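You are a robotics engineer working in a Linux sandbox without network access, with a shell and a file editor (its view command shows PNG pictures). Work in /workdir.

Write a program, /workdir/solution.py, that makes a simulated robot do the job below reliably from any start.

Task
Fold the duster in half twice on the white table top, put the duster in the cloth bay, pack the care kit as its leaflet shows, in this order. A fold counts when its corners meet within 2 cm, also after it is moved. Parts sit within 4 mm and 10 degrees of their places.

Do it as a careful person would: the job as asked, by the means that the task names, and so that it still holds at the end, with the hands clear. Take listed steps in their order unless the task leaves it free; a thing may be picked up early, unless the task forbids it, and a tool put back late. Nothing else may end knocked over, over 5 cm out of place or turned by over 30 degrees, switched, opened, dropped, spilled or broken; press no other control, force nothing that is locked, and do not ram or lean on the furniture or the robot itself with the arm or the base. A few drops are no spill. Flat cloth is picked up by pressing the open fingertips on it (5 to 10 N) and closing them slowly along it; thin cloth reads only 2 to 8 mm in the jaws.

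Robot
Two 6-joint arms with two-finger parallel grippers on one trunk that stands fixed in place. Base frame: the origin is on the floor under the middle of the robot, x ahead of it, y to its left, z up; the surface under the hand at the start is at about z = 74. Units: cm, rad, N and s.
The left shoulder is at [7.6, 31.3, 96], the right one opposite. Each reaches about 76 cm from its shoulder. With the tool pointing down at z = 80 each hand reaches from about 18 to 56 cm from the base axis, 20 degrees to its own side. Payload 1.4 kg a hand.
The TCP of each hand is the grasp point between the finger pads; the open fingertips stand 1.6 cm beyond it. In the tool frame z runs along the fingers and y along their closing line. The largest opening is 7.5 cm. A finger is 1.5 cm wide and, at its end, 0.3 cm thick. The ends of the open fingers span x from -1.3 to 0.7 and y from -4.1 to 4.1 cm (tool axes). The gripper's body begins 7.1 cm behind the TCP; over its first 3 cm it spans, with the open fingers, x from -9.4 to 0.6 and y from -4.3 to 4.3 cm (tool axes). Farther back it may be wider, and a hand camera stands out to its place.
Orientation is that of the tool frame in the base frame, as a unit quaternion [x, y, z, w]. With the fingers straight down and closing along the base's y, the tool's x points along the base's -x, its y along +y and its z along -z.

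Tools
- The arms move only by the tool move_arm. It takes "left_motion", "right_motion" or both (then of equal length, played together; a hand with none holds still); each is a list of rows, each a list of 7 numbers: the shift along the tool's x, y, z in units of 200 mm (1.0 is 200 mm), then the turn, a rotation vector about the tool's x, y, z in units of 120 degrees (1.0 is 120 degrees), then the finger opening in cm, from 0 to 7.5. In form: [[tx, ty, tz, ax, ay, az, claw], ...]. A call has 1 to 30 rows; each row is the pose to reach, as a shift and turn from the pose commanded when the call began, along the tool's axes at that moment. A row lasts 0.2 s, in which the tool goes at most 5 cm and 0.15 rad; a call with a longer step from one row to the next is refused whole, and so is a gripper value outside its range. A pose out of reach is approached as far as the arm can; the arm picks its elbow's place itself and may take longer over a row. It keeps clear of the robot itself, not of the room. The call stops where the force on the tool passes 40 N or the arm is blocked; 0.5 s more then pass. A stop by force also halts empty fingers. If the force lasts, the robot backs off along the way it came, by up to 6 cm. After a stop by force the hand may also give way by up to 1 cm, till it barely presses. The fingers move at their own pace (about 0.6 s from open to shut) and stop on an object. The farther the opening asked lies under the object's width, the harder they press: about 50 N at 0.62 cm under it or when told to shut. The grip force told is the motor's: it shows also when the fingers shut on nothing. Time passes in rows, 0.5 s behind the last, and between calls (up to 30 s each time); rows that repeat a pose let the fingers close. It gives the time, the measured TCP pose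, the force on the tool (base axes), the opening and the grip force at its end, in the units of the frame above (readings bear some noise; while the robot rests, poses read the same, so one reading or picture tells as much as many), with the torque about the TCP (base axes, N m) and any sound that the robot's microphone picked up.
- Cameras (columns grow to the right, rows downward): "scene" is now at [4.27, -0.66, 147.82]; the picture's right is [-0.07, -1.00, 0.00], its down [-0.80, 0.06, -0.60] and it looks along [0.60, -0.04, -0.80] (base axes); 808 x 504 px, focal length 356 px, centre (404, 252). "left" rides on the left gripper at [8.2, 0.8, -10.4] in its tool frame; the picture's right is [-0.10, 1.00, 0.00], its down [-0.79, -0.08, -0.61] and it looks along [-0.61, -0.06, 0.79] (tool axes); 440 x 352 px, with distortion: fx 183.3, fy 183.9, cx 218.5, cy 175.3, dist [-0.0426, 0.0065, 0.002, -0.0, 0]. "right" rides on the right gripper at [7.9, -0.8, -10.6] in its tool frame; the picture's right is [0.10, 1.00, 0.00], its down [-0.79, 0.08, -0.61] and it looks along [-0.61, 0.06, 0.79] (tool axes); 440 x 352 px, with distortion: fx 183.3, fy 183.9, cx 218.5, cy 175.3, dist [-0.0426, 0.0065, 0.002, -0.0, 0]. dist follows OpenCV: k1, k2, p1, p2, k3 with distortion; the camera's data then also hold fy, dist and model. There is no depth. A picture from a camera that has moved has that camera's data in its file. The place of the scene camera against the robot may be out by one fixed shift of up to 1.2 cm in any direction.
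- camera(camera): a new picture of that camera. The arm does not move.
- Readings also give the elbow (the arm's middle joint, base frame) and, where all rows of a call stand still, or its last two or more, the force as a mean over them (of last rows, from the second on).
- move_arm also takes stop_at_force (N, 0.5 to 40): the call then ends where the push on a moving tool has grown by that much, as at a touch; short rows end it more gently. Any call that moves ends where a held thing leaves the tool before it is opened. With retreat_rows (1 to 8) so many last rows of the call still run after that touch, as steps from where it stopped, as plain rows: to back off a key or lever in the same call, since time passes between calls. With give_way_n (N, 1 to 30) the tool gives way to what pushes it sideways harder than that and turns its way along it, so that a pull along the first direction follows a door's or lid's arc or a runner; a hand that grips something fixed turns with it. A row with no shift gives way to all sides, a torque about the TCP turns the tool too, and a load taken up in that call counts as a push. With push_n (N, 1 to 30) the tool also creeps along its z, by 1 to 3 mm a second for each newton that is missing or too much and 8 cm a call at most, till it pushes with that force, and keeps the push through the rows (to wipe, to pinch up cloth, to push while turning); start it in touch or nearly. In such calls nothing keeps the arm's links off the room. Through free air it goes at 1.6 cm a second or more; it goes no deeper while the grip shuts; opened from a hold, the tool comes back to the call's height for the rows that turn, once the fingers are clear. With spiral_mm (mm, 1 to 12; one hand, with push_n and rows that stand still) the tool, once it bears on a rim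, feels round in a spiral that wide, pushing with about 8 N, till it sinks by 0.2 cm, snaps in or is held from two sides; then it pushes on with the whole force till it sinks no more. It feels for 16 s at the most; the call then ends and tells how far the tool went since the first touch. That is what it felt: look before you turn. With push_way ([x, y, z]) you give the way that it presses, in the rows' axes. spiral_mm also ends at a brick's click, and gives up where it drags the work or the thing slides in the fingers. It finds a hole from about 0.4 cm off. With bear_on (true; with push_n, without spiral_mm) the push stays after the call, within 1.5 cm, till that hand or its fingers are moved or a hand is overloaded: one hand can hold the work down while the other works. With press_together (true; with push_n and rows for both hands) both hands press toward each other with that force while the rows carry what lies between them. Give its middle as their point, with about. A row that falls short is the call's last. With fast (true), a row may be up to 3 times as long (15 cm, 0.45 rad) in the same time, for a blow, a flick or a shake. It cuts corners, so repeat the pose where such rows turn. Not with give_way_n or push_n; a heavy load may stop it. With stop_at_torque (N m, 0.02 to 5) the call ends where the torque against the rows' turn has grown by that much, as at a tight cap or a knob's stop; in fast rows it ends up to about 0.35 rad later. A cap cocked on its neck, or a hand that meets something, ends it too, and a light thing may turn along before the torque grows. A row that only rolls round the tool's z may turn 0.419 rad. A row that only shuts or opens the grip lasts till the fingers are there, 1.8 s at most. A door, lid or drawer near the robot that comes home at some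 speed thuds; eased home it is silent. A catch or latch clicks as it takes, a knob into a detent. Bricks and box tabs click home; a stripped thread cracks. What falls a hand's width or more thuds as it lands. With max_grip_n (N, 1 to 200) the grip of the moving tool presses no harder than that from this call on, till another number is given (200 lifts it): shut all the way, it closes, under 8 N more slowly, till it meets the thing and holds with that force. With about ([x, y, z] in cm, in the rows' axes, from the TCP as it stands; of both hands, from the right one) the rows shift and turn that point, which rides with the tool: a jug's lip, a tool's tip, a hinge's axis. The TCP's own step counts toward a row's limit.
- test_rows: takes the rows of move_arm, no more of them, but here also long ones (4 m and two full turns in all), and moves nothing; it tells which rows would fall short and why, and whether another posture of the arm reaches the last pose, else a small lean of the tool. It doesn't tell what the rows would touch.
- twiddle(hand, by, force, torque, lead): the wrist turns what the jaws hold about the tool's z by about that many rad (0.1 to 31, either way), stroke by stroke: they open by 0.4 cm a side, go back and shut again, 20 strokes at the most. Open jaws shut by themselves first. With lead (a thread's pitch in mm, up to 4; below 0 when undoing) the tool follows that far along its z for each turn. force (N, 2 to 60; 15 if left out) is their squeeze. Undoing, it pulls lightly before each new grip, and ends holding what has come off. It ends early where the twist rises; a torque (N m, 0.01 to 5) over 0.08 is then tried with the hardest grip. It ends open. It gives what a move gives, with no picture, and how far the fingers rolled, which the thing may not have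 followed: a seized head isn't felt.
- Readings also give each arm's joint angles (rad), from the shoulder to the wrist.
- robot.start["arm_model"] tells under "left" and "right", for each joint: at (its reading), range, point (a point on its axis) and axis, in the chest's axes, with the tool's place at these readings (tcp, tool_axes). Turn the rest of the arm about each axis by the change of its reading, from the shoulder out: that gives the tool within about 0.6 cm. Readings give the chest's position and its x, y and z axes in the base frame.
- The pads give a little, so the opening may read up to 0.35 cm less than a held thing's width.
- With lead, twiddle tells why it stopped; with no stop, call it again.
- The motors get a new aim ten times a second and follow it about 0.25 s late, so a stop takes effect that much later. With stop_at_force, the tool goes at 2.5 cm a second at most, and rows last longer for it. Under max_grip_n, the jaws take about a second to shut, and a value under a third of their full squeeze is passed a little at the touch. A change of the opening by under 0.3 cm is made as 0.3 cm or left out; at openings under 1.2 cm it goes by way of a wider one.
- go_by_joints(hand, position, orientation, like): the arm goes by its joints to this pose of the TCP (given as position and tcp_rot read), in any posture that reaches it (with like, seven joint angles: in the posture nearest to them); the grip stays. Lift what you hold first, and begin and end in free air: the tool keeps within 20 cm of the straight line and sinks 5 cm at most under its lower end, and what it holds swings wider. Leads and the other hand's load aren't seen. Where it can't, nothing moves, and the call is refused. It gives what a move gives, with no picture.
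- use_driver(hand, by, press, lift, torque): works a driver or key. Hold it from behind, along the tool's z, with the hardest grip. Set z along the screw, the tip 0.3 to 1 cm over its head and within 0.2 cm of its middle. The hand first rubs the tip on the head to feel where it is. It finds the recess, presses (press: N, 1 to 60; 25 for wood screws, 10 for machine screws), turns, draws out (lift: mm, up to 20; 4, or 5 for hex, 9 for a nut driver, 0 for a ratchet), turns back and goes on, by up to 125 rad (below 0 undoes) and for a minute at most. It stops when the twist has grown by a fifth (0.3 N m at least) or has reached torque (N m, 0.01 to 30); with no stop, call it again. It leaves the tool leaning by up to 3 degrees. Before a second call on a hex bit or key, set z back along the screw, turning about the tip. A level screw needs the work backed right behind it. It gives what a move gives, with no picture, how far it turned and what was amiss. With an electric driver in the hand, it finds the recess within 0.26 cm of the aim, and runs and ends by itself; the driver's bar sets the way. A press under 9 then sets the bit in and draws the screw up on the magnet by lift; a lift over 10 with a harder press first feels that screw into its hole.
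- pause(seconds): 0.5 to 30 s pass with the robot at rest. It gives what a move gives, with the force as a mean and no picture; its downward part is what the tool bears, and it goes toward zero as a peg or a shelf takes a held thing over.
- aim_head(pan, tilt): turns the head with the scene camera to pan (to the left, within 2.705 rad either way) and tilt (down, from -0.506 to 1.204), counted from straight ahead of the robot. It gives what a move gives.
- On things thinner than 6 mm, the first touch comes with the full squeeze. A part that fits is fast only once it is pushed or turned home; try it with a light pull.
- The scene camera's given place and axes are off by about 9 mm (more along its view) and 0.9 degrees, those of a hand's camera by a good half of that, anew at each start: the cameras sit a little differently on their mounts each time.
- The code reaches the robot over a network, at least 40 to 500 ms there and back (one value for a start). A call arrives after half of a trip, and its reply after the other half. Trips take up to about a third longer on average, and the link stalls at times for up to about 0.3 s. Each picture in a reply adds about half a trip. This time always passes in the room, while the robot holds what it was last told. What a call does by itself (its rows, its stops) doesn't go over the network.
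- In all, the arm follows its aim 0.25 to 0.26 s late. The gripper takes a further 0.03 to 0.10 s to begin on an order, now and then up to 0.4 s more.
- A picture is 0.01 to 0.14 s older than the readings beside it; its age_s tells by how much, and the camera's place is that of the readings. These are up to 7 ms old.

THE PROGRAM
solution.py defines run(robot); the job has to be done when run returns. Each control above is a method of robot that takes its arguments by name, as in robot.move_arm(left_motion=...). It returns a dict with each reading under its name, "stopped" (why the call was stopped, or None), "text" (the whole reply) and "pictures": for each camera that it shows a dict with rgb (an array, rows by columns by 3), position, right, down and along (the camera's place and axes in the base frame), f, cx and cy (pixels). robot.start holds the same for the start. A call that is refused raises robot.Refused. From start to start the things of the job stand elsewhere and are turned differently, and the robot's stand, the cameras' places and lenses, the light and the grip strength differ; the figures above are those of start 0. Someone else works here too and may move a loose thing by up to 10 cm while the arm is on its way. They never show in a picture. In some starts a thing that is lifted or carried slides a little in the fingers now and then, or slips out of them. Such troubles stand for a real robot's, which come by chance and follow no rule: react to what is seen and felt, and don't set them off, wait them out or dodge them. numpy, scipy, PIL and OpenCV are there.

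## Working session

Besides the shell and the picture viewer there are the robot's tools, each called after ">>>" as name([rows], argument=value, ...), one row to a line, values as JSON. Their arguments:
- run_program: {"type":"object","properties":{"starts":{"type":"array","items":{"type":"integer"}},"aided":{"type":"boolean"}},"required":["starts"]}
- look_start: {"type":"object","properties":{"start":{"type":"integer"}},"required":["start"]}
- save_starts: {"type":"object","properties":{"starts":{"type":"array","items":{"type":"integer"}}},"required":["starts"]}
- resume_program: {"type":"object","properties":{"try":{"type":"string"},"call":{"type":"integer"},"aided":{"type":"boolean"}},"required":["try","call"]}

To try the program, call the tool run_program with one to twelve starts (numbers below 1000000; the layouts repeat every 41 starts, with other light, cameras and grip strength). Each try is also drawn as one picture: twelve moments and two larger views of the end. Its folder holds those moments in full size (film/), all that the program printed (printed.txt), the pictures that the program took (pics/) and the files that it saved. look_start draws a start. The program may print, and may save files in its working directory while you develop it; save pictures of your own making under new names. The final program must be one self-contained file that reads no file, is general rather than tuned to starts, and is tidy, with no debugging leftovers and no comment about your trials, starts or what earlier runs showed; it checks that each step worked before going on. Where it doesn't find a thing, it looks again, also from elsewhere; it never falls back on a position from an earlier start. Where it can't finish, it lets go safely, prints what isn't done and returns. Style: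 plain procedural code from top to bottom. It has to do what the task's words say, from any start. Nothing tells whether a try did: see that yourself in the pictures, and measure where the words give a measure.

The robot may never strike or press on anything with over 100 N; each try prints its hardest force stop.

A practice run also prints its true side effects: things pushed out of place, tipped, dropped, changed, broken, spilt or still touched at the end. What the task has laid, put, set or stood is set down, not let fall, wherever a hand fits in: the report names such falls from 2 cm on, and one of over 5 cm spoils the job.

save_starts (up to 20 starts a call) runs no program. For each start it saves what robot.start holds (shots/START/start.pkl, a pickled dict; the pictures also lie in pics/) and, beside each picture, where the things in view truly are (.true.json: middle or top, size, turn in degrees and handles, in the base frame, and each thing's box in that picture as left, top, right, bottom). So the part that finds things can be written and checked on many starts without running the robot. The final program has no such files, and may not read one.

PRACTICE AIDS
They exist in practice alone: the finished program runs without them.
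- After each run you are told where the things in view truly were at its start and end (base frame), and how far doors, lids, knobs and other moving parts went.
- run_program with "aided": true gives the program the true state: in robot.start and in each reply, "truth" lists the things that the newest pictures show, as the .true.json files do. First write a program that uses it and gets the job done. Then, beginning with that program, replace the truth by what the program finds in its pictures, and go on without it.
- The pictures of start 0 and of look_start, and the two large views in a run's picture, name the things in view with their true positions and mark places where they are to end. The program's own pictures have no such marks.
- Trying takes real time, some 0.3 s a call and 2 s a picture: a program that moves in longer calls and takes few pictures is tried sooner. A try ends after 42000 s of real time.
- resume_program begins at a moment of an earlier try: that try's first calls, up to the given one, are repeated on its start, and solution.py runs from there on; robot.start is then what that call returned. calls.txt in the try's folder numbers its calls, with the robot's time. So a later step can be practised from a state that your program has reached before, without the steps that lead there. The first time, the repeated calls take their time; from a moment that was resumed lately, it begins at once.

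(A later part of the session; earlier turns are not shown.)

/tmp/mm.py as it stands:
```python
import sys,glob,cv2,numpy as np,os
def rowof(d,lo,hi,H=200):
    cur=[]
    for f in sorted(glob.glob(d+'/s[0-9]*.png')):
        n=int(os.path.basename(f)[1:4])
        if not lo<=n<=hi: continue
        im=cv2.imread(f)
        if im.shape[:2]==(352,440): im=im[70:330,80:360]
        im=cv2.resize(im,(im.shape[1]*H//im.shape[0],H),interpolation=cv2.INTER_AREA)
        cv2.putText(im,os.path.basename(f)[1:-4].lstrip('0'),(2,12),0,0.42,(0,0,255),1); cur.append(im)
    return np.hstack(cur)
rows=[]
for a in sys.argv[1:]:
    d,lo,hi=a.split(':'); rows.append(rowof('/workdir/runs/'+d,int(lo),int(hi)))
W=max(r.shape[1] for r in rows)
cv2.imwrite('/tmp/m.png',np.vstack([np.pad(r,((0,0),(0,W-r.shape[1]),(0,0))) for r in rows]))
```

```bash
cd /workdir/dev; cat dbg2.py dbg3.py mm.py; cat /tmp/x4.log | tail -30; sed -n 1,175p d_parts.py
```

```text
import pickle, builtins
_LOGF=open('log.txt','w')
def print(*a):
    builtins.print('%6.1f'%S.get('last',{}).get('time',0),*a,file=_LOGF); _LOGF.flush()
np.set_printoptions(suppress=True,precision=2,linewidth=200)
d=math.radians
_N=[0]
TN={'pot':'touch up pot','tin':'green beeswax tin','bottle':'worktop oil bottle','cork':'cork block',**{c:c+' filler stick' for c in ("black", "brown", "yellow", "white")}}
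def tr():
    t=S.get('truth',{}).get('duster')
    return t and (t['own_corners'],t['lies_open'],t['top_z'])
def keep(cam,tag,pts=(),shapes=(),k=1):
    _N[0]+=1
    im=cv2.resize(cam['rgb'][:,:,::-1],None,fx=k,fy=k,interpolation=cv2.INTER_CUBIC).copy()
    for p in pts:
        u=(project(cam,p)+.5)*k-.5; cv2.drawMarker(im,(int(round(u[0])),int(round(u[1]))),(255,0,0),cv2.MARKER_CROSS,9,1)
    for sh,pose in shapes:
        _,px,_,ok=edges_seen(sh,cam,pose[0][None],pose[1])
        for u in (px[ok]+.5)*k-.5: cv2.circle(im,(int(round(u[0])),int(round(u[1]))),0,(255,255,0),-1)
    cv2.imwrite(f's{_N[0]:03d}_{tag}.png',im if cam['name']=='scene' else im[::-1,::-1])
def snap(name='scene',tag=''):
    c=picture(name); keep(c,name+tag); print('snap',_N[0],name,tag,tr()); return c
def st(h,tag=''):
    l=S['last']; print(tag,h,'p',S['pose'][h][0],'aim',S['aim'][h][0],'F',l[h+'_ft_force'],'T',l[h+'_wrist_torque'],'gap',l[h+'_finger_gap'],l[h+'_gripper_force'],l['stopped'])
def top(tag='',cam=None,pts=(),k=7,c=None):
    cam=cam or picture('scene'); _N[0]+=1
    c=c if c is not None else S['zone']['middle']
    x1,y1=c[0]+25,c[1]+25
    X,Y=np.meshgrid(x1-np.arange(50*k)/k,y1-np.arange(50*k)/k,indexing='ij')
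    im=sample(cam['rgb'],project(cam,np.stack([X,Y,0*X+74.2],-1)))[:,:,::-1].copy()
    t=S['truth'].get('duster')
    if t:
        for i,q in enumerate(t['own_corners']): cv2.putText(im,str(i),(int((y1-q[1])*k)-4,int((x1-q[0])*k)+4),0,0.5,(255,0,0),1)
    for q in pts: cv2.drawMarker(im,(int((y1-q[1])*k),int((x1-q[0])*k)),(0,160,0),cv2.MARKER_CROSS,9,1)
    cv2.imwrite(f's{_N[0]:03d}_{tag}.png',im)
    print('top',_N[0],tag,tr())
    return cam
def dist():
    if not tr(): return
    C=np.array(tr()[0]); print('   dist',[round(norm(C[i]-C[j]),1) for i,j in((0,1),(1,2),(2,3),(3,0),(0,2),(1,3))])
def dump(tag):
    pickle.dump({k:v for k,v in S.items() if k not in('robot','last')},open(f'state_{tag}.pkl','wb'))

def top(tag='',cam=None,outline=None,k=6,c=None,pts=()):
    cam=cam or picture('scene'); _N[0]+=1
    c=c if c is not None else S['zone']+[14,0]
    x1,y1=c[0]+24,c[1]+25
    X,Y=np.meshgrid(x1-np.arange(48*k)/k,y1-np.arange(50*k)/k,indexing='ij')
    im=sample(cam['rgb'],project(cam,np.stack([X,Y,0*X+74.2],-1)))[:,:,::-1].copy()
    px=lambda q:(int((y1-q[1])*k),int((x1-q[0])*k))
    t=S['truth'].get('duster'); off=gauge()
    if t:
        for i,q in enumerate(t['own_corners']):
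            u=px(np.array(q[:2])+off); cv2.putText(im,str(i),(u[0]-4,u[1]+4),0,0.45,(255,0,0),1)
    if outline is not None:
        for q in corners_of(outline):
            if q['flaw']<1.5: cv2.line(im,px(q['tip']-q['inward']*2.5),px(q['tip']-q['inward']*1),(0,160,0) if q['flaw']<1 else (0,0,255),2)
    for q in pts: cv2.drawMarker(im,px(q),(0,160,0),cv2.MARKER_CROSS,9,1)
    cv2.imwrite(f's{_N[0]:03d}_T{tag}.png',im)
    print('top',_N[0],tag,tr(),'area',outline is not None and round(area_of(outline)), dists())
    return cam
def gauge():
    t=S['truth'].get('care kit caddy')
    if t and 'gauge' not in S: S['gauge']=S['caddy'][0][:2]-t['centre'][:2]
    return S.get('gauge',np.zeros(2))
def dists():
    if not tr(): return
    C=np.array(tr()[0]); return [round(norm(C[i]-C[j]),1) for i,j in((0,1),(1,2),(2,3),(3,0),(0,2),(1,3))]
def near_corner(p):
    if not tr(): return
    E=np.array(tr()[0])[:,:2]+gauge()-p; i=int(np.linalg.norm(E,axis=1).argmin()); return i,E[i].round(1)
def resume(robot,run,tag):
    begin(robot); keepers={k:S[k] for k in('robot','last')}
    S.update(pickle.load(open(f'/workdir/runs/{run}/state_{tag}.pkl','rb'))); S.update(keepers); note(robot.start)
def mark(tag):
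    note(S['robot'].pause(seconds=0.5)); dump(tag); print('MARK',tag)
def watch(hand, tag):
    keep(look(hand), hand + '_' + tag.replace(' ', '')); print(tag, tr(), dists(), gap(hand), 'tip', tip_of(hand))
def pairs(ahead):
    if not tr(): return
    C=np.array(tr()[0]); A=np.array([[*ahead,0],[*left_of(ahead),0],[0,0,1]]); m=C.mean(0); m[2]=74
    return 'in frame', ((C-m)@A.T).round(1).tolist()
import sys,glob,cv2,numpy as np,os
def rowof(d,lo,hi,H=int(os.environ.get("H",200))):
    cur=[]
    for f in sorted(glob.glob(d+'/s[0-9]*.png')):
        n=int(os.path.basename(f)[1:4])
        if not lo<=n<=hi: continue
        im=cv2.imread(f)
        if im.shape[:2]==(352,440): im=im[70:330,80:360]
        im=cv2.resize(im,(im.shape[1]*H//im.shape[0],H),interpolation=cv2.INTER_AREA)
        cv2.putText(im,os.path.basename(f)[1:-4].lstrip('0'),(2,12),0,0.42,(0,0,255),1); cur.append(im)
    return np.hstack(cur)
rows=[]
for a in sys.argv[1:]:
    d,lo,hi=a.split(':'); rows.append(rowof('/workdir/runs/'+d,int(lo),int(hi)))
W=max(r.shape[1] for r in rows)
cv2.imwrite('/tmp/m.png',np.vstack([np.pad(r,((0,0),(0,W-r.shape[1]),(0,0))) for r in rows]))
[(2, True), (6, True), None, (3, True), (2, False), None, None, (4, True), (7, True), (6, False), (5, False), (4, False), (1, True), (6, False), (3, True), (3, True), (2, True), (5, True), (3, False), (2, True), None, None, (2, True), (4, True)] 417.30708956718445


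# ---------------------------------------------------------------- what stands where

SEEN = 0.3


def find_table(view):
    """The middle of the table top: its outline is tried round about the caddy and the duster."""
    spots = grid(S["caddy"][0][:2] + [0, 18], S["caddy"][0][:2] + [26, 46], 0.5)
    return best_pose(TABLE, [view], spots, TABLE_Z, [np.eye(3)])[1][0][:2]


def block(low, high):
    """An obstacle (pose, half sizes, is round) that is square to the base frame."""
    low, high = np.array(low, float), np.array(high, float)
    return ((low + high) / 2, np.eye(3)), (high - low) / 2, False


def obstacles(without=()):
    """Everything that a hand has to keep off, by name."""
    x, y = S["table"]
    things = {name: (pose, PARTS[name]["size"] / 2, PARTS[name]["round"]) for name, pose in S["parts"].items()}
    things["caddy"] = (raised(S["caddy"], 1.55), np.append(CADDY_HALF, 1.55), False)
    things["bay"] = (chain(S["caddy"], (np.array([BAY_X, 0, 2.0]), np.eye(3))), np.array([11.0, 11.0, 2.0]), False)
    things["plate"] = block((-20, -PLATE[1], 78), PLATE - [0.5, 0, 0.5])
    things["leaflet"] = block((x + 8, y - 54, 70), (x + 34, y + 1, 101))
    things["next table"] = block((0, y + 61, 70), (x + 40, y + 120, 78))
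    if S["duster"] is not None:
        things["duster"] = S["duster"]
    return {name: thing for name, thing in things.items() if name not in without}


def distances(points, thing):
    (p, R), half, is_round = thing
    q = (points - p) @ R
    over = np.abs(q) - half
    if is_round:
        over = np.stack([np.hypot(q[..., 0], q[..., 1]) - half[0], over[..., 2]], -1)
    return np.linalg.norm(np.maximum(over, 0), axis=-1) + np.minimum(over.max(-1), 0)


def clearance(points, things):
    return min(float(distances(points, thing).min()) for thing in things.values())


def hand_points(opening):
    """Points on the fingers, the gripper's body and its camera, in tool axes."""
    body = [[-4.4 + 5 * math.cos(a), 5 * math.sin(a), z] for a in np.arange(10) * math.pi / 5
            for z in (-7.1, -10.0, -14.0, -18.0)]
    rail = [[x, y, -7.1] for x in (0.6, -2.0, -4.5, -7.0) for y in np.linspace(-7, 7, 7)]
    camera = [[8.6 + x, y, -11.4 + z] for x in (-1.7, 1.7) for y in (-2.2, 0, 2.2) for z in (-1.7, 1.7)]
    return np.vstack([finger_points(opening, 1), finger_points(opening, -1), body, rail, camera, [[4.0, 0, -11.0]]])


def placed(points, pose):
    return pose[0] + points @ pose[1].T


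def table_spots(step, border):
    x, y = S["table"]
    return grid((max(x - 34 + border, 17), y - 59 + border), (x + 34 - border, y + 59 - border), step)


def is_upright(pose):
    return pose[1][2, 2] > 0.95


def search_part(name, views, near=None, stands=False):
    """Looks for the part in these pictures wherever nothing else is known to be. Gives its support and pose."""
    spots = table_spots(0.5, 1.5)
    if near is not None:
        spots = spots[np.linalg.norm(spots - near[:2], axis=1) < 6]
    places = np.column_stack([spots, np.full(len(spots), TABLE_Z + 1)])
    things = obstacles((name, "duster", "plate", "caddy", "bay"))
    free = np.min([distances(places, thing) - 2 * (key == "leaflet") for key, thing in things.items()], 0) > 0.3
    x, y, _ = ((places - S["caddy"][0]) @ S["caddy"][1]).T
    on_caddy = (np.abs(x) < CADDY_HALF[0]) & (np.abs(y) < CADDY_HALF[1])
    levels = [(TABLE_Z, ~on_caddy)]
    if not stands:
        levels += [(TABLE_Z + FOAM_Z, on_caddy & (x < BAY_X - BAY_HALF)), (TABLE_Z + 0.9, on_caddy & (x > BAY_X - BAY_HALF))]
    found = [(0.0, None)]
    for level, there in levels:
        for fallen in (False,) if stands else (False, True):
            if (free & there).any():
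                score, pose = find_part(name, views, spots[free & there], level, fallen)
                found.append((score - 0.04 * fallen - 0.1 * (level > TABLE_Z), pose))
    print("search", name, len(views), *["%.2f %s" % (a, b[0].round(1)) for a, b in found if b and a > 0.2], S["truth"].get(TN[name], {}).get("centre"))  # DEV
    return max(found, key=lambda pair: pair[0])


def overviews(spot, hand=None):
    """Two pictures of the spot by a hand's camera, from well above everything and from either side."""
    hand, views = hand or ("left" if spot[1] > -5 else "right"), []
    park("left" if hand == "right" else "right")
    for side in (-0.4, 0.4):
        reach = np.clip(norm(spot[:2] - BASE[hand][:2]) - 4, 24, 42)
        p = at(BASE[hand][:2] + reach * heading(bearing(hand, spot) - side / 2), 93.0)
        p[0] = max(p[0], 27.0)
        here = S["aim"][hand]
        travel({hand: [with_room(hand, raised(here, max(0.0, 93 - here[0][2]))),
                       (p, tool(bearing(hand, spot) + side, 0.1 if reach > 30 else -0.1))]})
        views.append(look(hand))
    return views


def locate(name):
    """Finds a part that is not where it was thought to be: from the head, then from close by with a hand's camera."""
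    last = S["parts"].pop(name, None)
    park("left", "right")
    views = [look("scene")]
    middle = at(S["table"] + [-10, 25], TABLE_Z)
    spots = [None, S.pop("lost at", middle if last is None else last[0]), middle, middle - [0, 35, 0],
             middle + [-14, 12, 0], S["caddy"][0], middle + [22, 10, 0]]
    for spot in spots:
        if spot is not None:
            views += overviews(spot)
        score, pose = search_part(name, views)
        if score > 0.25:
            close = overviews(pose[0])
            score, pose = search_part(name, views[:1] + close, pose[0])
            if score > 0.42:
                S["parts"][name] = pose
                return
            views += close
    raise Failed(f"the part '{name}' is not to be found")


def check_parts():
    """Looks whether the loose parts still stand where they were, and finds those again that have been moved."""
    view = look("scene")
    for name, (p, R) in list(S["parts"].items()):
        places = np.column_stack([grid(p[:2] - 1.2, p[:2] + 1.2, 0.3), np.full(81, p[2])])
        score = float(support(PARTS[name], [view], places, R).max())
        before, at_the_time = S["shown"].get(name, (0.0, p))
        S["shown"][name] = (score, p)
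        if name not in S["packed"] and score < 0.4 * before and norm(p - at_the_time) < 0.5:
            print("moved?", name, score, before)  # DEV
            del S["shown"][name]
            locate(name)


# ---------------------------------------------------------------- planning a part's move

GRIP_HEIGHT = {"pot": 5.2, "tin": 4.65, "bottle": 6.2, "cork": 6.0, **{stick: 5.7 for stick in STICKS}}


def grasp_of(name, pitch, crosswise):
    """The tool's pose in the part's frame, and how wide the part is between the fingers.
    At full stretch only the fingertips take it."""
    size, R = PARTS[name]["size"], tool(math.pi / 2 * crosswise, pitch)
    short = 0.22 * size[crosswise] * (pitch > 1.0)
    pad = at(-short * heading(math.pi / 2 * crosswise), GRIP_HEIGHT[name] - 1.0 - size[2] / 2)
    return (pad - R @ [-0.3, 0, 1.0], R), size[1 - crosswise]


def variants(name, pose):
    """The poses in which the part looks the same."""
    count = 24 if PARTS[name]["round"] else 2 if name == "cork" else 4
    ends = [pose] if PARTS[name]["round"] or is_upright(pose) else [pose, (pose[0], pose[1] @ rot([math.pi, 0, 0]))]
    return [turned(end, 2 * math.pi * k / count) for end in ends for k in range(count)]


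def tool_on(pose, grasp):
    """The tool's pose for this grasp of a part at pose, with the fingertips kept off the table."""
    held_at = chain(pose, grasp)
    return raised(held_at, max(0.0, TABLE_Z + 0.35 - placed(finger_points(2, 1), held_at)[:, 2].min()))


def behind_plate(held_at, point):
    """Whether the robot's plate hides the point from the camera of a hand at this pose."""
    eye = placed(np.array([8.0, 0, -10.5]), held_at)
    x, y, _ = eye + (point - eye) * (eye[2] - PLATE[2]) / (eye[2] - point[2])
    return eye[2] > PLATE[2] and x < PLATE[0] + 1.2 and abs(y) < PLATE[1]
```

```bash
cd /workdir; ls runs/050_start11/ | grep -E "^s[0-9]" | tr '\n' ' '; echo; ls runs/050_start2/ | grep -E "^s[0-9]" | tr '\n' ' '; echo; grep -E "PLAY" runs/050_start*/log.txt | cut -c1-200 | awk '{$2=""; print}' | sort | uniq -c | sort -rn | head -20; sed -n 175,330p dev/d_parts.py
```

```text
s001_Tstart.png s002_bottle_look.png s003_bottle_look.png s004_cork_look.png s005_cork_look.png s006_brown_look.png s007_brown_look.png s008_pot_look.png s009_pot_look.png s010_tin_look.png s011_tin_look.png s012_Tloop.png s013_Thold.png s014_Tloop.png s015_Thold.png s016_Tloop.png s017_Thold.png s018_Tloop.png s019_Thold.png s020_Tloop.png s021_Thold.png s022_Tloop.png s023_left_corner.png s024_right_corner.png s025_left_low.png s026_right_low.png s027_left_open.png s028_right_open.png s029_left_free.png s030_right_free.png s031_Tloop.png s032_left_corner.png s033_right_corner.png s034_left_low.png s035_right_low.png s036_left_open.png s037_right_open.png s038_left_free.png s039_right_free.png s040_Tloop.png s041_left_corner.png s042_right_corner.png s043_left_low.png s044_right_low.png s045_left_open.png s046_right_open.png s047_left_free.png s048_right_free.png s049_Tloop.png s050_left_corner.png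 s051_right_corner.png s052_left_low.png s053_right_low.png s054_left_open.png s055_right_open.png s056_left_free.png s057_right_free.png s058_Tloop.png s059_Thold.png 
s001_Tstart.png s002_pot_look.png s003_pot_look.png s004_tin_look.png s005_tin_look.png s006_Tloop.png s007_Thold.png s008_Tloop.png s009_Thold.png s010_Tloop.png s011_left_corner.png s012_right_corner.png s013_left_low.png s014_right_low.png s015_left_open.png s016_right_open.png s017_left_free.png s018_right_free.png s019_Tloop.png s020_left_corner.png s021_right_corner.png s022_left_low.png s023_right_low.png s024_left_open.png s025_right_open.png s026_left_free.png s027_right_free.png s028_Tloop.png s029_left_corner.png s030_right_corner.png s031_left_low.png s032_right_low.png s033_left_open.png s034_right_open.png s035_left_free.png s036_right_free.png s037_Tloop.png s038_Tloop.png s039_Tloop.png s040_Tloop.png s041_Tloop.png s042_Tloop.png s043_Tloop.png s044_Tloop.png 
     36 runs/050_start5/log.txt:  PLAY None ['left hand out of reach, approached as far as the arm can: row 1 (row 1: joint 3, 4 at its end (1 is at the shoulder); short by 1.6 cm and 0.07 rad)']
     13 runs/050_start5/log.txt:  PLAY None ['left hand out of reach, approached as far as the arm can: row 1 (row 1: joint 3, 4 at its end (1 is at the shoulder); short by 0.6 cm and 0.052 rad)']
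     11 runs/050_start5/log.txt:  PLAY None ['left hand out of reach, approached as far as the arm can: row 3 (row 3: joint 3, 4 at its end (1 is at the shoulder); short by 3.6 cm and 0.07 rad)']
      9 runs/050_start5/log.txt:  PLAY None ['left hand out of reach, approached as far as the arm can: row 3 (row 3: joint 3, 4 at its end (1 is at the shoulder); short by 3.6 cm and 0.052 rad)']
      7 runs/050_start9/log.txt:  PLAY None ['left hand out of reach, approached as far as the arm can: row 1 (row 1: joint 3, 4 at its end (1 is at the shoulder); short by 1.6 cm and 0.07 rad)']
      7 runs/050_start5/log.txt:  PLAY None ['left hand out of reach, approached as far as the arm can: row 3 (row 3: joint 3, 4 at its end (1 is at the shoulder); short by 3.6 cm and 0.087 rad)']
      7 runs/050_start2/log.txt:  PLAY None ['right hand out of reach, approached as far as the arm can: row 1 (row 1: joint 3 at its end (1 is at the shoulder); short by 0.7 cm and 0.052 rad)']
      6 runs/050_start9/log.txt:  PLAY None ['left hand out of reach, approached as far as the arm can: row 1 (row 1: joint 3 at its end (1 is at the shoulder); short by 0.7 cm and 0.052 rad)']
      5 runs/050_start9/log.txt:  PLAY None ['left hand out of reach, approached as far as the arm can: row 3 (row 3: joint 3, 4 at its end (1 is at the shoulder); short by 3.7 cm and 0.052 rad)']
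      5 runs/050_start9/log.txt:  PLAY None ["right hand out of reach, approached as far as the arm can: row 1 (row 1: the arm would meet the robot's body; short by 0.0 cm and 0.0 rad)"]
      5 runs/050_start5/log.txt:  PLAY None ['left hand out of reach, approached as far as the arm can: row 3 (row 3: joint 3, 4 at its end (1 is at the shoulder); short by 3.7 cm and 0.087 rad)']
      5 runs/050_start2/log.txt:  PLAY None ['right hand out of reach, approached as far as the arm can: row 2 (row 2: joint 3 at its end (1 is at the shoulder); short by 1.5 cm and 0.07 rad)']
      4 runs/050_start20/log.txt:  PLAY None ['right hand out of reach, approached as far as the arm can: row 2 (row 2: joint 3 at its end (1 is at the shoulder); short by 1.5 cm and 0.07 rad)']
      3 runs/050_start9/log.txt:  PLAY None ['left hand out of reach, approached as far as the arm can: row 3 (row 3: joint 3, 4 at its end (1 is at the shoulder); short by 3.6 cm and 0.052 rad)']
      3 runs/050_start9/log.txt:  PLAY None ['left hand out of reach, approached as far as the arm can: row 3 (row 3: joint 3 at its end (1 is at the shoulder); short by 3.0 cm and 0.07 rad)']
      3 runs/050_start9/log.txt:  PLAY None ['left hand out of reach, approached as far as the arm can: row 1 (row 1: joint 3, 4 at its end (1 is at the shoulder); short by 1.5 cm and 0.07 rad)']
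      3 runs/050_start9/log.txt:  PLAY None ['left hand out of reach, approached as far as the arm can: row 1 (row 1: joint 3 at its end (1 is at the shoulder); short by 0.6 cm and 0.052 rad)']
      3 runs/050_start5/log.txt:  PLAY None ['left hand out of reach, approached as far as the arm can: row 3 (row 3: joint 3, 4 at its end (1 is at the shoulder); short by 3.5 cm and 0.07 rad)']
      3 runs/050_start5/log.txt:  PLAY None ['left hand out of reach, approached as far as the arm can: row 1 (row 1: joint 3, 4 at its end (1 is at the shoulder); short by 1.5 cm and 0.07 rad)']
      3 runs/050_start20/log.txt:  PLAY None ['right hand out of reach, approached as far as the arm can: row 3 (row 3: joint 3, 4 at its end (1 is at the shoulder); short by 3.7 cm and 0.052 rad)']


def easiest(hand, options, grasp, opening, things, limit=math.inf):
    """Of (cost, part's pose) options the cheapest at which the hand can hold the part, clear of everything."""
    ranked = []
    for cost, pose in options:
        held_at = tool_on(pose, grasp)
        q = motor_joints(hand, *held_at)
        spare = min((q - LOW).min(), (HIGH - q).min())
        if spare > 0.04 and abs(held_at[1][2, 1]) < 0.15:
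            ranked.append((cost + 0.25 * abs(q[5]) + 0.3 * abs(q[4]) + 2 * max(0.0, 0.3 - spare), pose, held_at))
    best, points = None, hand_points(opening)
    for cost, pose, held_at in sorted(ranked, key=lambda entry: entry[0]):
        if cost >= limit:
            break
        cloud = placed(points, held_at)
        room = min(clearance(cloud, things), cloud[:, 2].min() - TABLE_Z + 0.5)
        cost += 0.8 * max(0.0, 1.5 - room)
        cost += 0.4 * behind_plate(held_at, pose[0] - 2 * UP)
        if room > 0.3 and cost < limit and has_room(hand, held_at):
            best, limit = (cost, pose), cost
    return best


def plan_move(hand, name, goals, pitches, without=()):
    """The best way for a hand to take the part and set it at one of the (cost, pose) goals, or None."""
    things, best = obstacles((name, "duster", *without)), None
    starts = [(0.0, pose) for pose in variants(name, S["parts"][name])]
    if PARTS[name]["round"] and is_upright(starts[0][1]):
        starts.append((0.0, (starts[0][1][0], rot([0, 0, bearing(hand, starts[0][1][0])]))))
    for pitch in sorted(np.radians(pitches), key=abs):
        for crosswise in (0, 1) if name == "cork" else (0,):
            grasp, width = grasp_of(name, pitch, crosswise)
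            limit = (best["cost"] if best else math.inf) - abs(pitch)
            start = easiest(hand, starts, grasp, min(width + 2.0, OPEN), things, limit)
            goal = start and easiest(hand, goals, grasp, width + 0.8, things, limit - start[0])
            if goal:
                best = {"hand": hand, "name": name, "cost": abs(pitch) + start[0] + goal[0], "grasp": grasp,
                        "width": width, "start": start[1], "goal": goal[1], "pitch": pitch}
    return best


def standing_places(name, hand, wanted, allowed):
    """(cost, pose) for standing the part on free table at one of the allowed spots, cheaper near wanted."""
    spots = table_spots(2.0, 5.5)
    spots = spots[allowed(spots) & (spots[:, 0] > 27) & (np.linalg.norm(spots - BASE[hand][:2], axis=1) < 56)]
    places = np.column_stack([spots, np.full(len(spots), TABLE_Z + 2)])
    room = np.min([distances(places, thing) for thing in obstacles((name,)).values()], 0) - PARTS[name]["size"][0] / 2
    costs = np.where(room > 2.5, 0.06 * np.linalg.norm(spots - wanted, axis=1) + 0.3 * np.maximum(0, 6 - room), np.inf)
    order = [i for i in np.argsort(costs) if np.isfinite(costs[i])]
    z = TABLE_Z + PARTS[name]["size"][2] / 2
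    return [(costs[i], (at(spots[i], z), rot([0, 0, bearing(hand, spots[i]) + turn])))
            for i in order[:10] + order[10::12] for turn in (0, 0.75, -0.75, math.pi / 2, -math.pi / 2)]


# ---------------------------------------------------------------- moving a part

def go_over(hand, goal, load=None):
    """Takes the hand to goal: empty over the top of everything, with a load (its points) as low as is safe."""
    points, things = hand_points(S["grip"][hand]), obstacles()
    points = points if load is None else np.vstack([points, load])
    ends = (S["aim"][hand], goal)
    for level in np.arange(TABLE_Z + (13 if load is None else 2.5), TABLE_Z + 15, 1.5):
        way = [raised(pose, max(0.0, level - placed(points, pose)[:, 2].min())) for pose in ends]
        way[1:1] = [(at([30, pose[0][1]], pose[0][2]), pose[1]) for pose in way
                    if pose[0][0] < 29 and abs(pose[0][1]) < 48 and norm(goal[0][:2] - ends[0][0][:2]) > 6]
        frames = frames_along({hand: way}, 2.0)[len(frames_along({hand: way[:1]}, 2.0)):]
        if all(clearance(placed(points, frame[hand][:2]), things) > 1.4 for frame in frames):
            break
    way = [with_room(hand, way[0]), *way[1:-1], with_room(hand, way[-1])]
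    return travel({hand: [raised(ends[0], 1.0), *way, goal]})


def settle(hand, goal, step=2.0):
    """Moves to goal and takes up once what the soft joints leave between the command and the pose."""
    whole = straight(hand, *goal, step=step)
    behind = goal[0] - S["pose"][hand][0]
    if whole and 0.12 < norm(behind) < 1.0:
        whole = straight(hand, goal[0] + behind, goal[1])
    return whole


def closer_look(name, view, pose, radius):
    """The part's pose in a hand's picture if it still rests the same way near pose, or is hidden there; else None."""
    shape = PARTS[name]
    if behind_plate(view["tool"], pose[0]):
        return pose
    turns = [0.0] if shape["round"] and is_upright(pose) else np.arange(-0.3, 0.31, 0.15)
    score, found = best_pose(shape, [view], grid(pose[0][:2] - radius, pose[0][:2] + radius, 0.2), pose[0][2],
                             [rot([0, 0, turn]) @ pose[1] for turn in turns], shaded=True)
    keep(view, name + "_look", shapes=[(shape, found)] if found else [])  # DEV
    print("look", name, "%.2f" % score, found and found[0] - pose[0], S["truth"].get(TN[name], {}).get("centre"))  # DEV
    return found if score > SEEN else None


def take(plan):
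    """Grips the part as planned. Gives its pose in the tool's frame, or None if it was not there or not gripped."""
    hand, name, grasp, pose = plan["hand"], plan["name"], plan["grasp"], plan["start"]
    S["grip"][hand] = min(plan["width"] + 2.0, OPEN)
    top = placed(PARTS[name]["edges"][0], pose)[:, 2].max()
    above = top + 1.0 - placed(finger_points(2, 1), tool_on(pose, grasp))[:, 2].min()
    if not go_over(hand, raised(tool_on(pose, grasp), above)):
        return None
    for radius, height in ((1.6, above), (0.6, 0.0)):
        seen = closer_look(name, look(hand), pose, radius)
        if seen is None:
            straight(hand, *raised(S["aim"][hand], above - height))
            return None
        pose = S["parts"][name] = seen
        goal = tool_on(pose, grasp)
        if height and norm(goal[0][:2] - S["pose"][hand][0][:2]) > 0.3:
            straight(hand, *raised(goal, height))
        if (height or norm(goal[0] - S["pose"][hand][0]) > 0.15) and not settle(hand, goal):
            straight(hand, *raised(S["aim"][hand], above))
            return None
    set_grip([hand], [plan["width"] + 0.8, plan["width"] + 0.3, 0.0, 0.0])
    st(hand, "gripped")  # DEV
    if not holds(plan):
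        let_go_of(plan)
        return None
    view = look(hand)
    return in_hand(plan, view, centred(name, chain(inverse(view["tool"]), pose)))


def centred(name, held):
    """The part's pose in the tool's frame once the pads have centred and squared it."""
    p, R = held
    closing = R[1] * [1, 1, 0] if PARTS[name]["round"] else np.round(R[1])
    return p * [1, 0, 1], rot(np.cross(R @ unit(closing), [0, 1, 0])) @ R


def holds(plan):
    return abs(gap(plan["hand"]) - plan["width"]) < 0.7


def let_go_of(plan, by=1.6):
    """Opens the fingers and lifts them clear of the part."""
    hand = plan["hand"]
    set_grip([hand], [min(plan["width"] + extra, OPEN) for extra in (0.3, by, by)])
    travel({hand: [raised(S["aim"][hand], 4.0 if plan["name"] != "bottle" else 8.0)]}, step=2.0)


def in_hand(plan, view, held):
    """The part's pose in the tool's frame as this picture shows it; it can slide or swing between the pads."""
    shape, down = PARTS[plan["name"]], -view["tool"][1][2] * [1, 0, 1]
    views = [dict(unhidden(view, placed(held[0], view["tool"])), pose=S["fix"][plan["hand"]]["mount"])]
    slides = np.array([down * slide + [x, 0, 0] for x, slide in grid((-0.15, 0.0), (0.15, 1.8), 0.15)])
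    best = (float(support(shape, views, held[0][None], held[1], shaded=True)[0]) + 0.08, held)
    for swing in (0.0, -0.06, 0.06, -0.13, 0.13, -0.22, 0.22):
        p, R = chain((TIP / 2, rot([0, swing, 0])), (held[0] - TIP / 2, held[1]))
        scores = support(shape, views, p + slides, R, shaded=True) - 0.1 * np.linalg.norm(slides, axis=1)
        p, R = fit_pose(shape, views, (p + slides[scores.argmax()], R), [0.06, 0.02, 0.1, 0, 0.02, 0.005], (2, 1.5))
        score = support(shape, views, p[None], R, shaded=True)[0] - 0.12 * norm(p - held[0]) - 0.6 * abs(swing)
        best = max(best, (float(score), (p, R)), key=lambda pair: pair[0])
    print("in hand", "%.2f" % best[0], held[0], best[1][0] - held[0], np.degrees(rotvec(best[1][1] @ held[1].T)))  # DEV
    return best[1]
```

```bash
cd /workdir; H=190 python dev/mm.py 050_start11:22:31 050_start11:31:40 050_start11:40:49 050_start11:49:58
```

```text
(no output)
```

View /tmp/m.png

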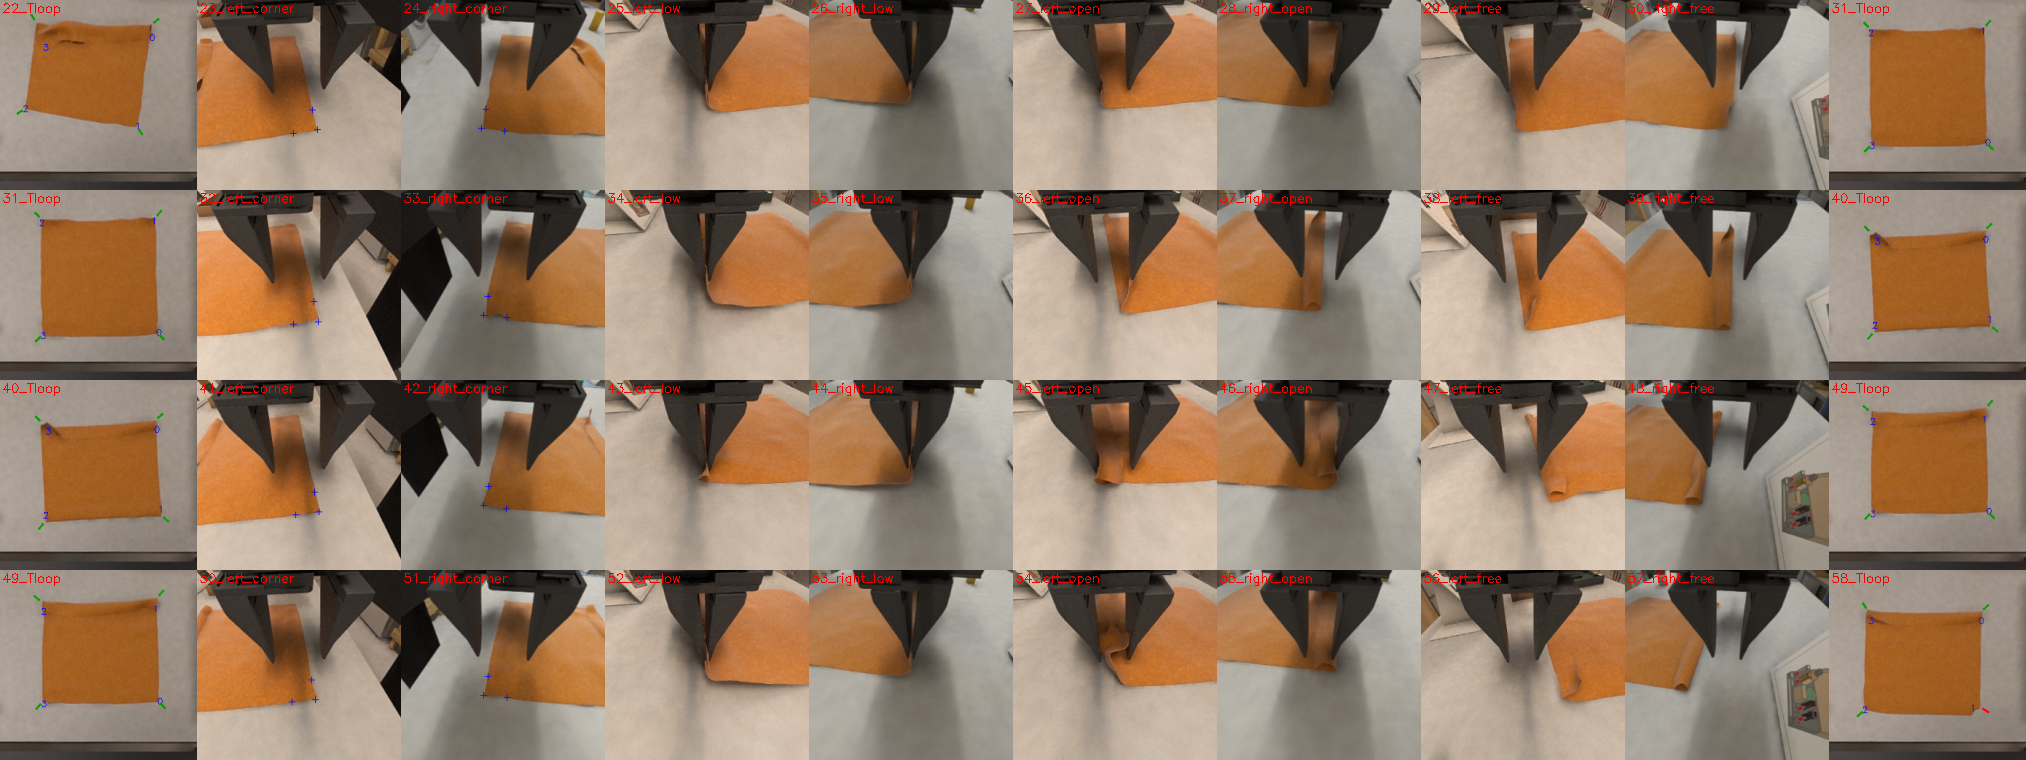

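```bash
cd /workdir; H=300 python dev/mm.py 050_start11:25:30 050_start11:43:48 050_start2:31:36 050_start2:22:27
```

```text
(no output)
```

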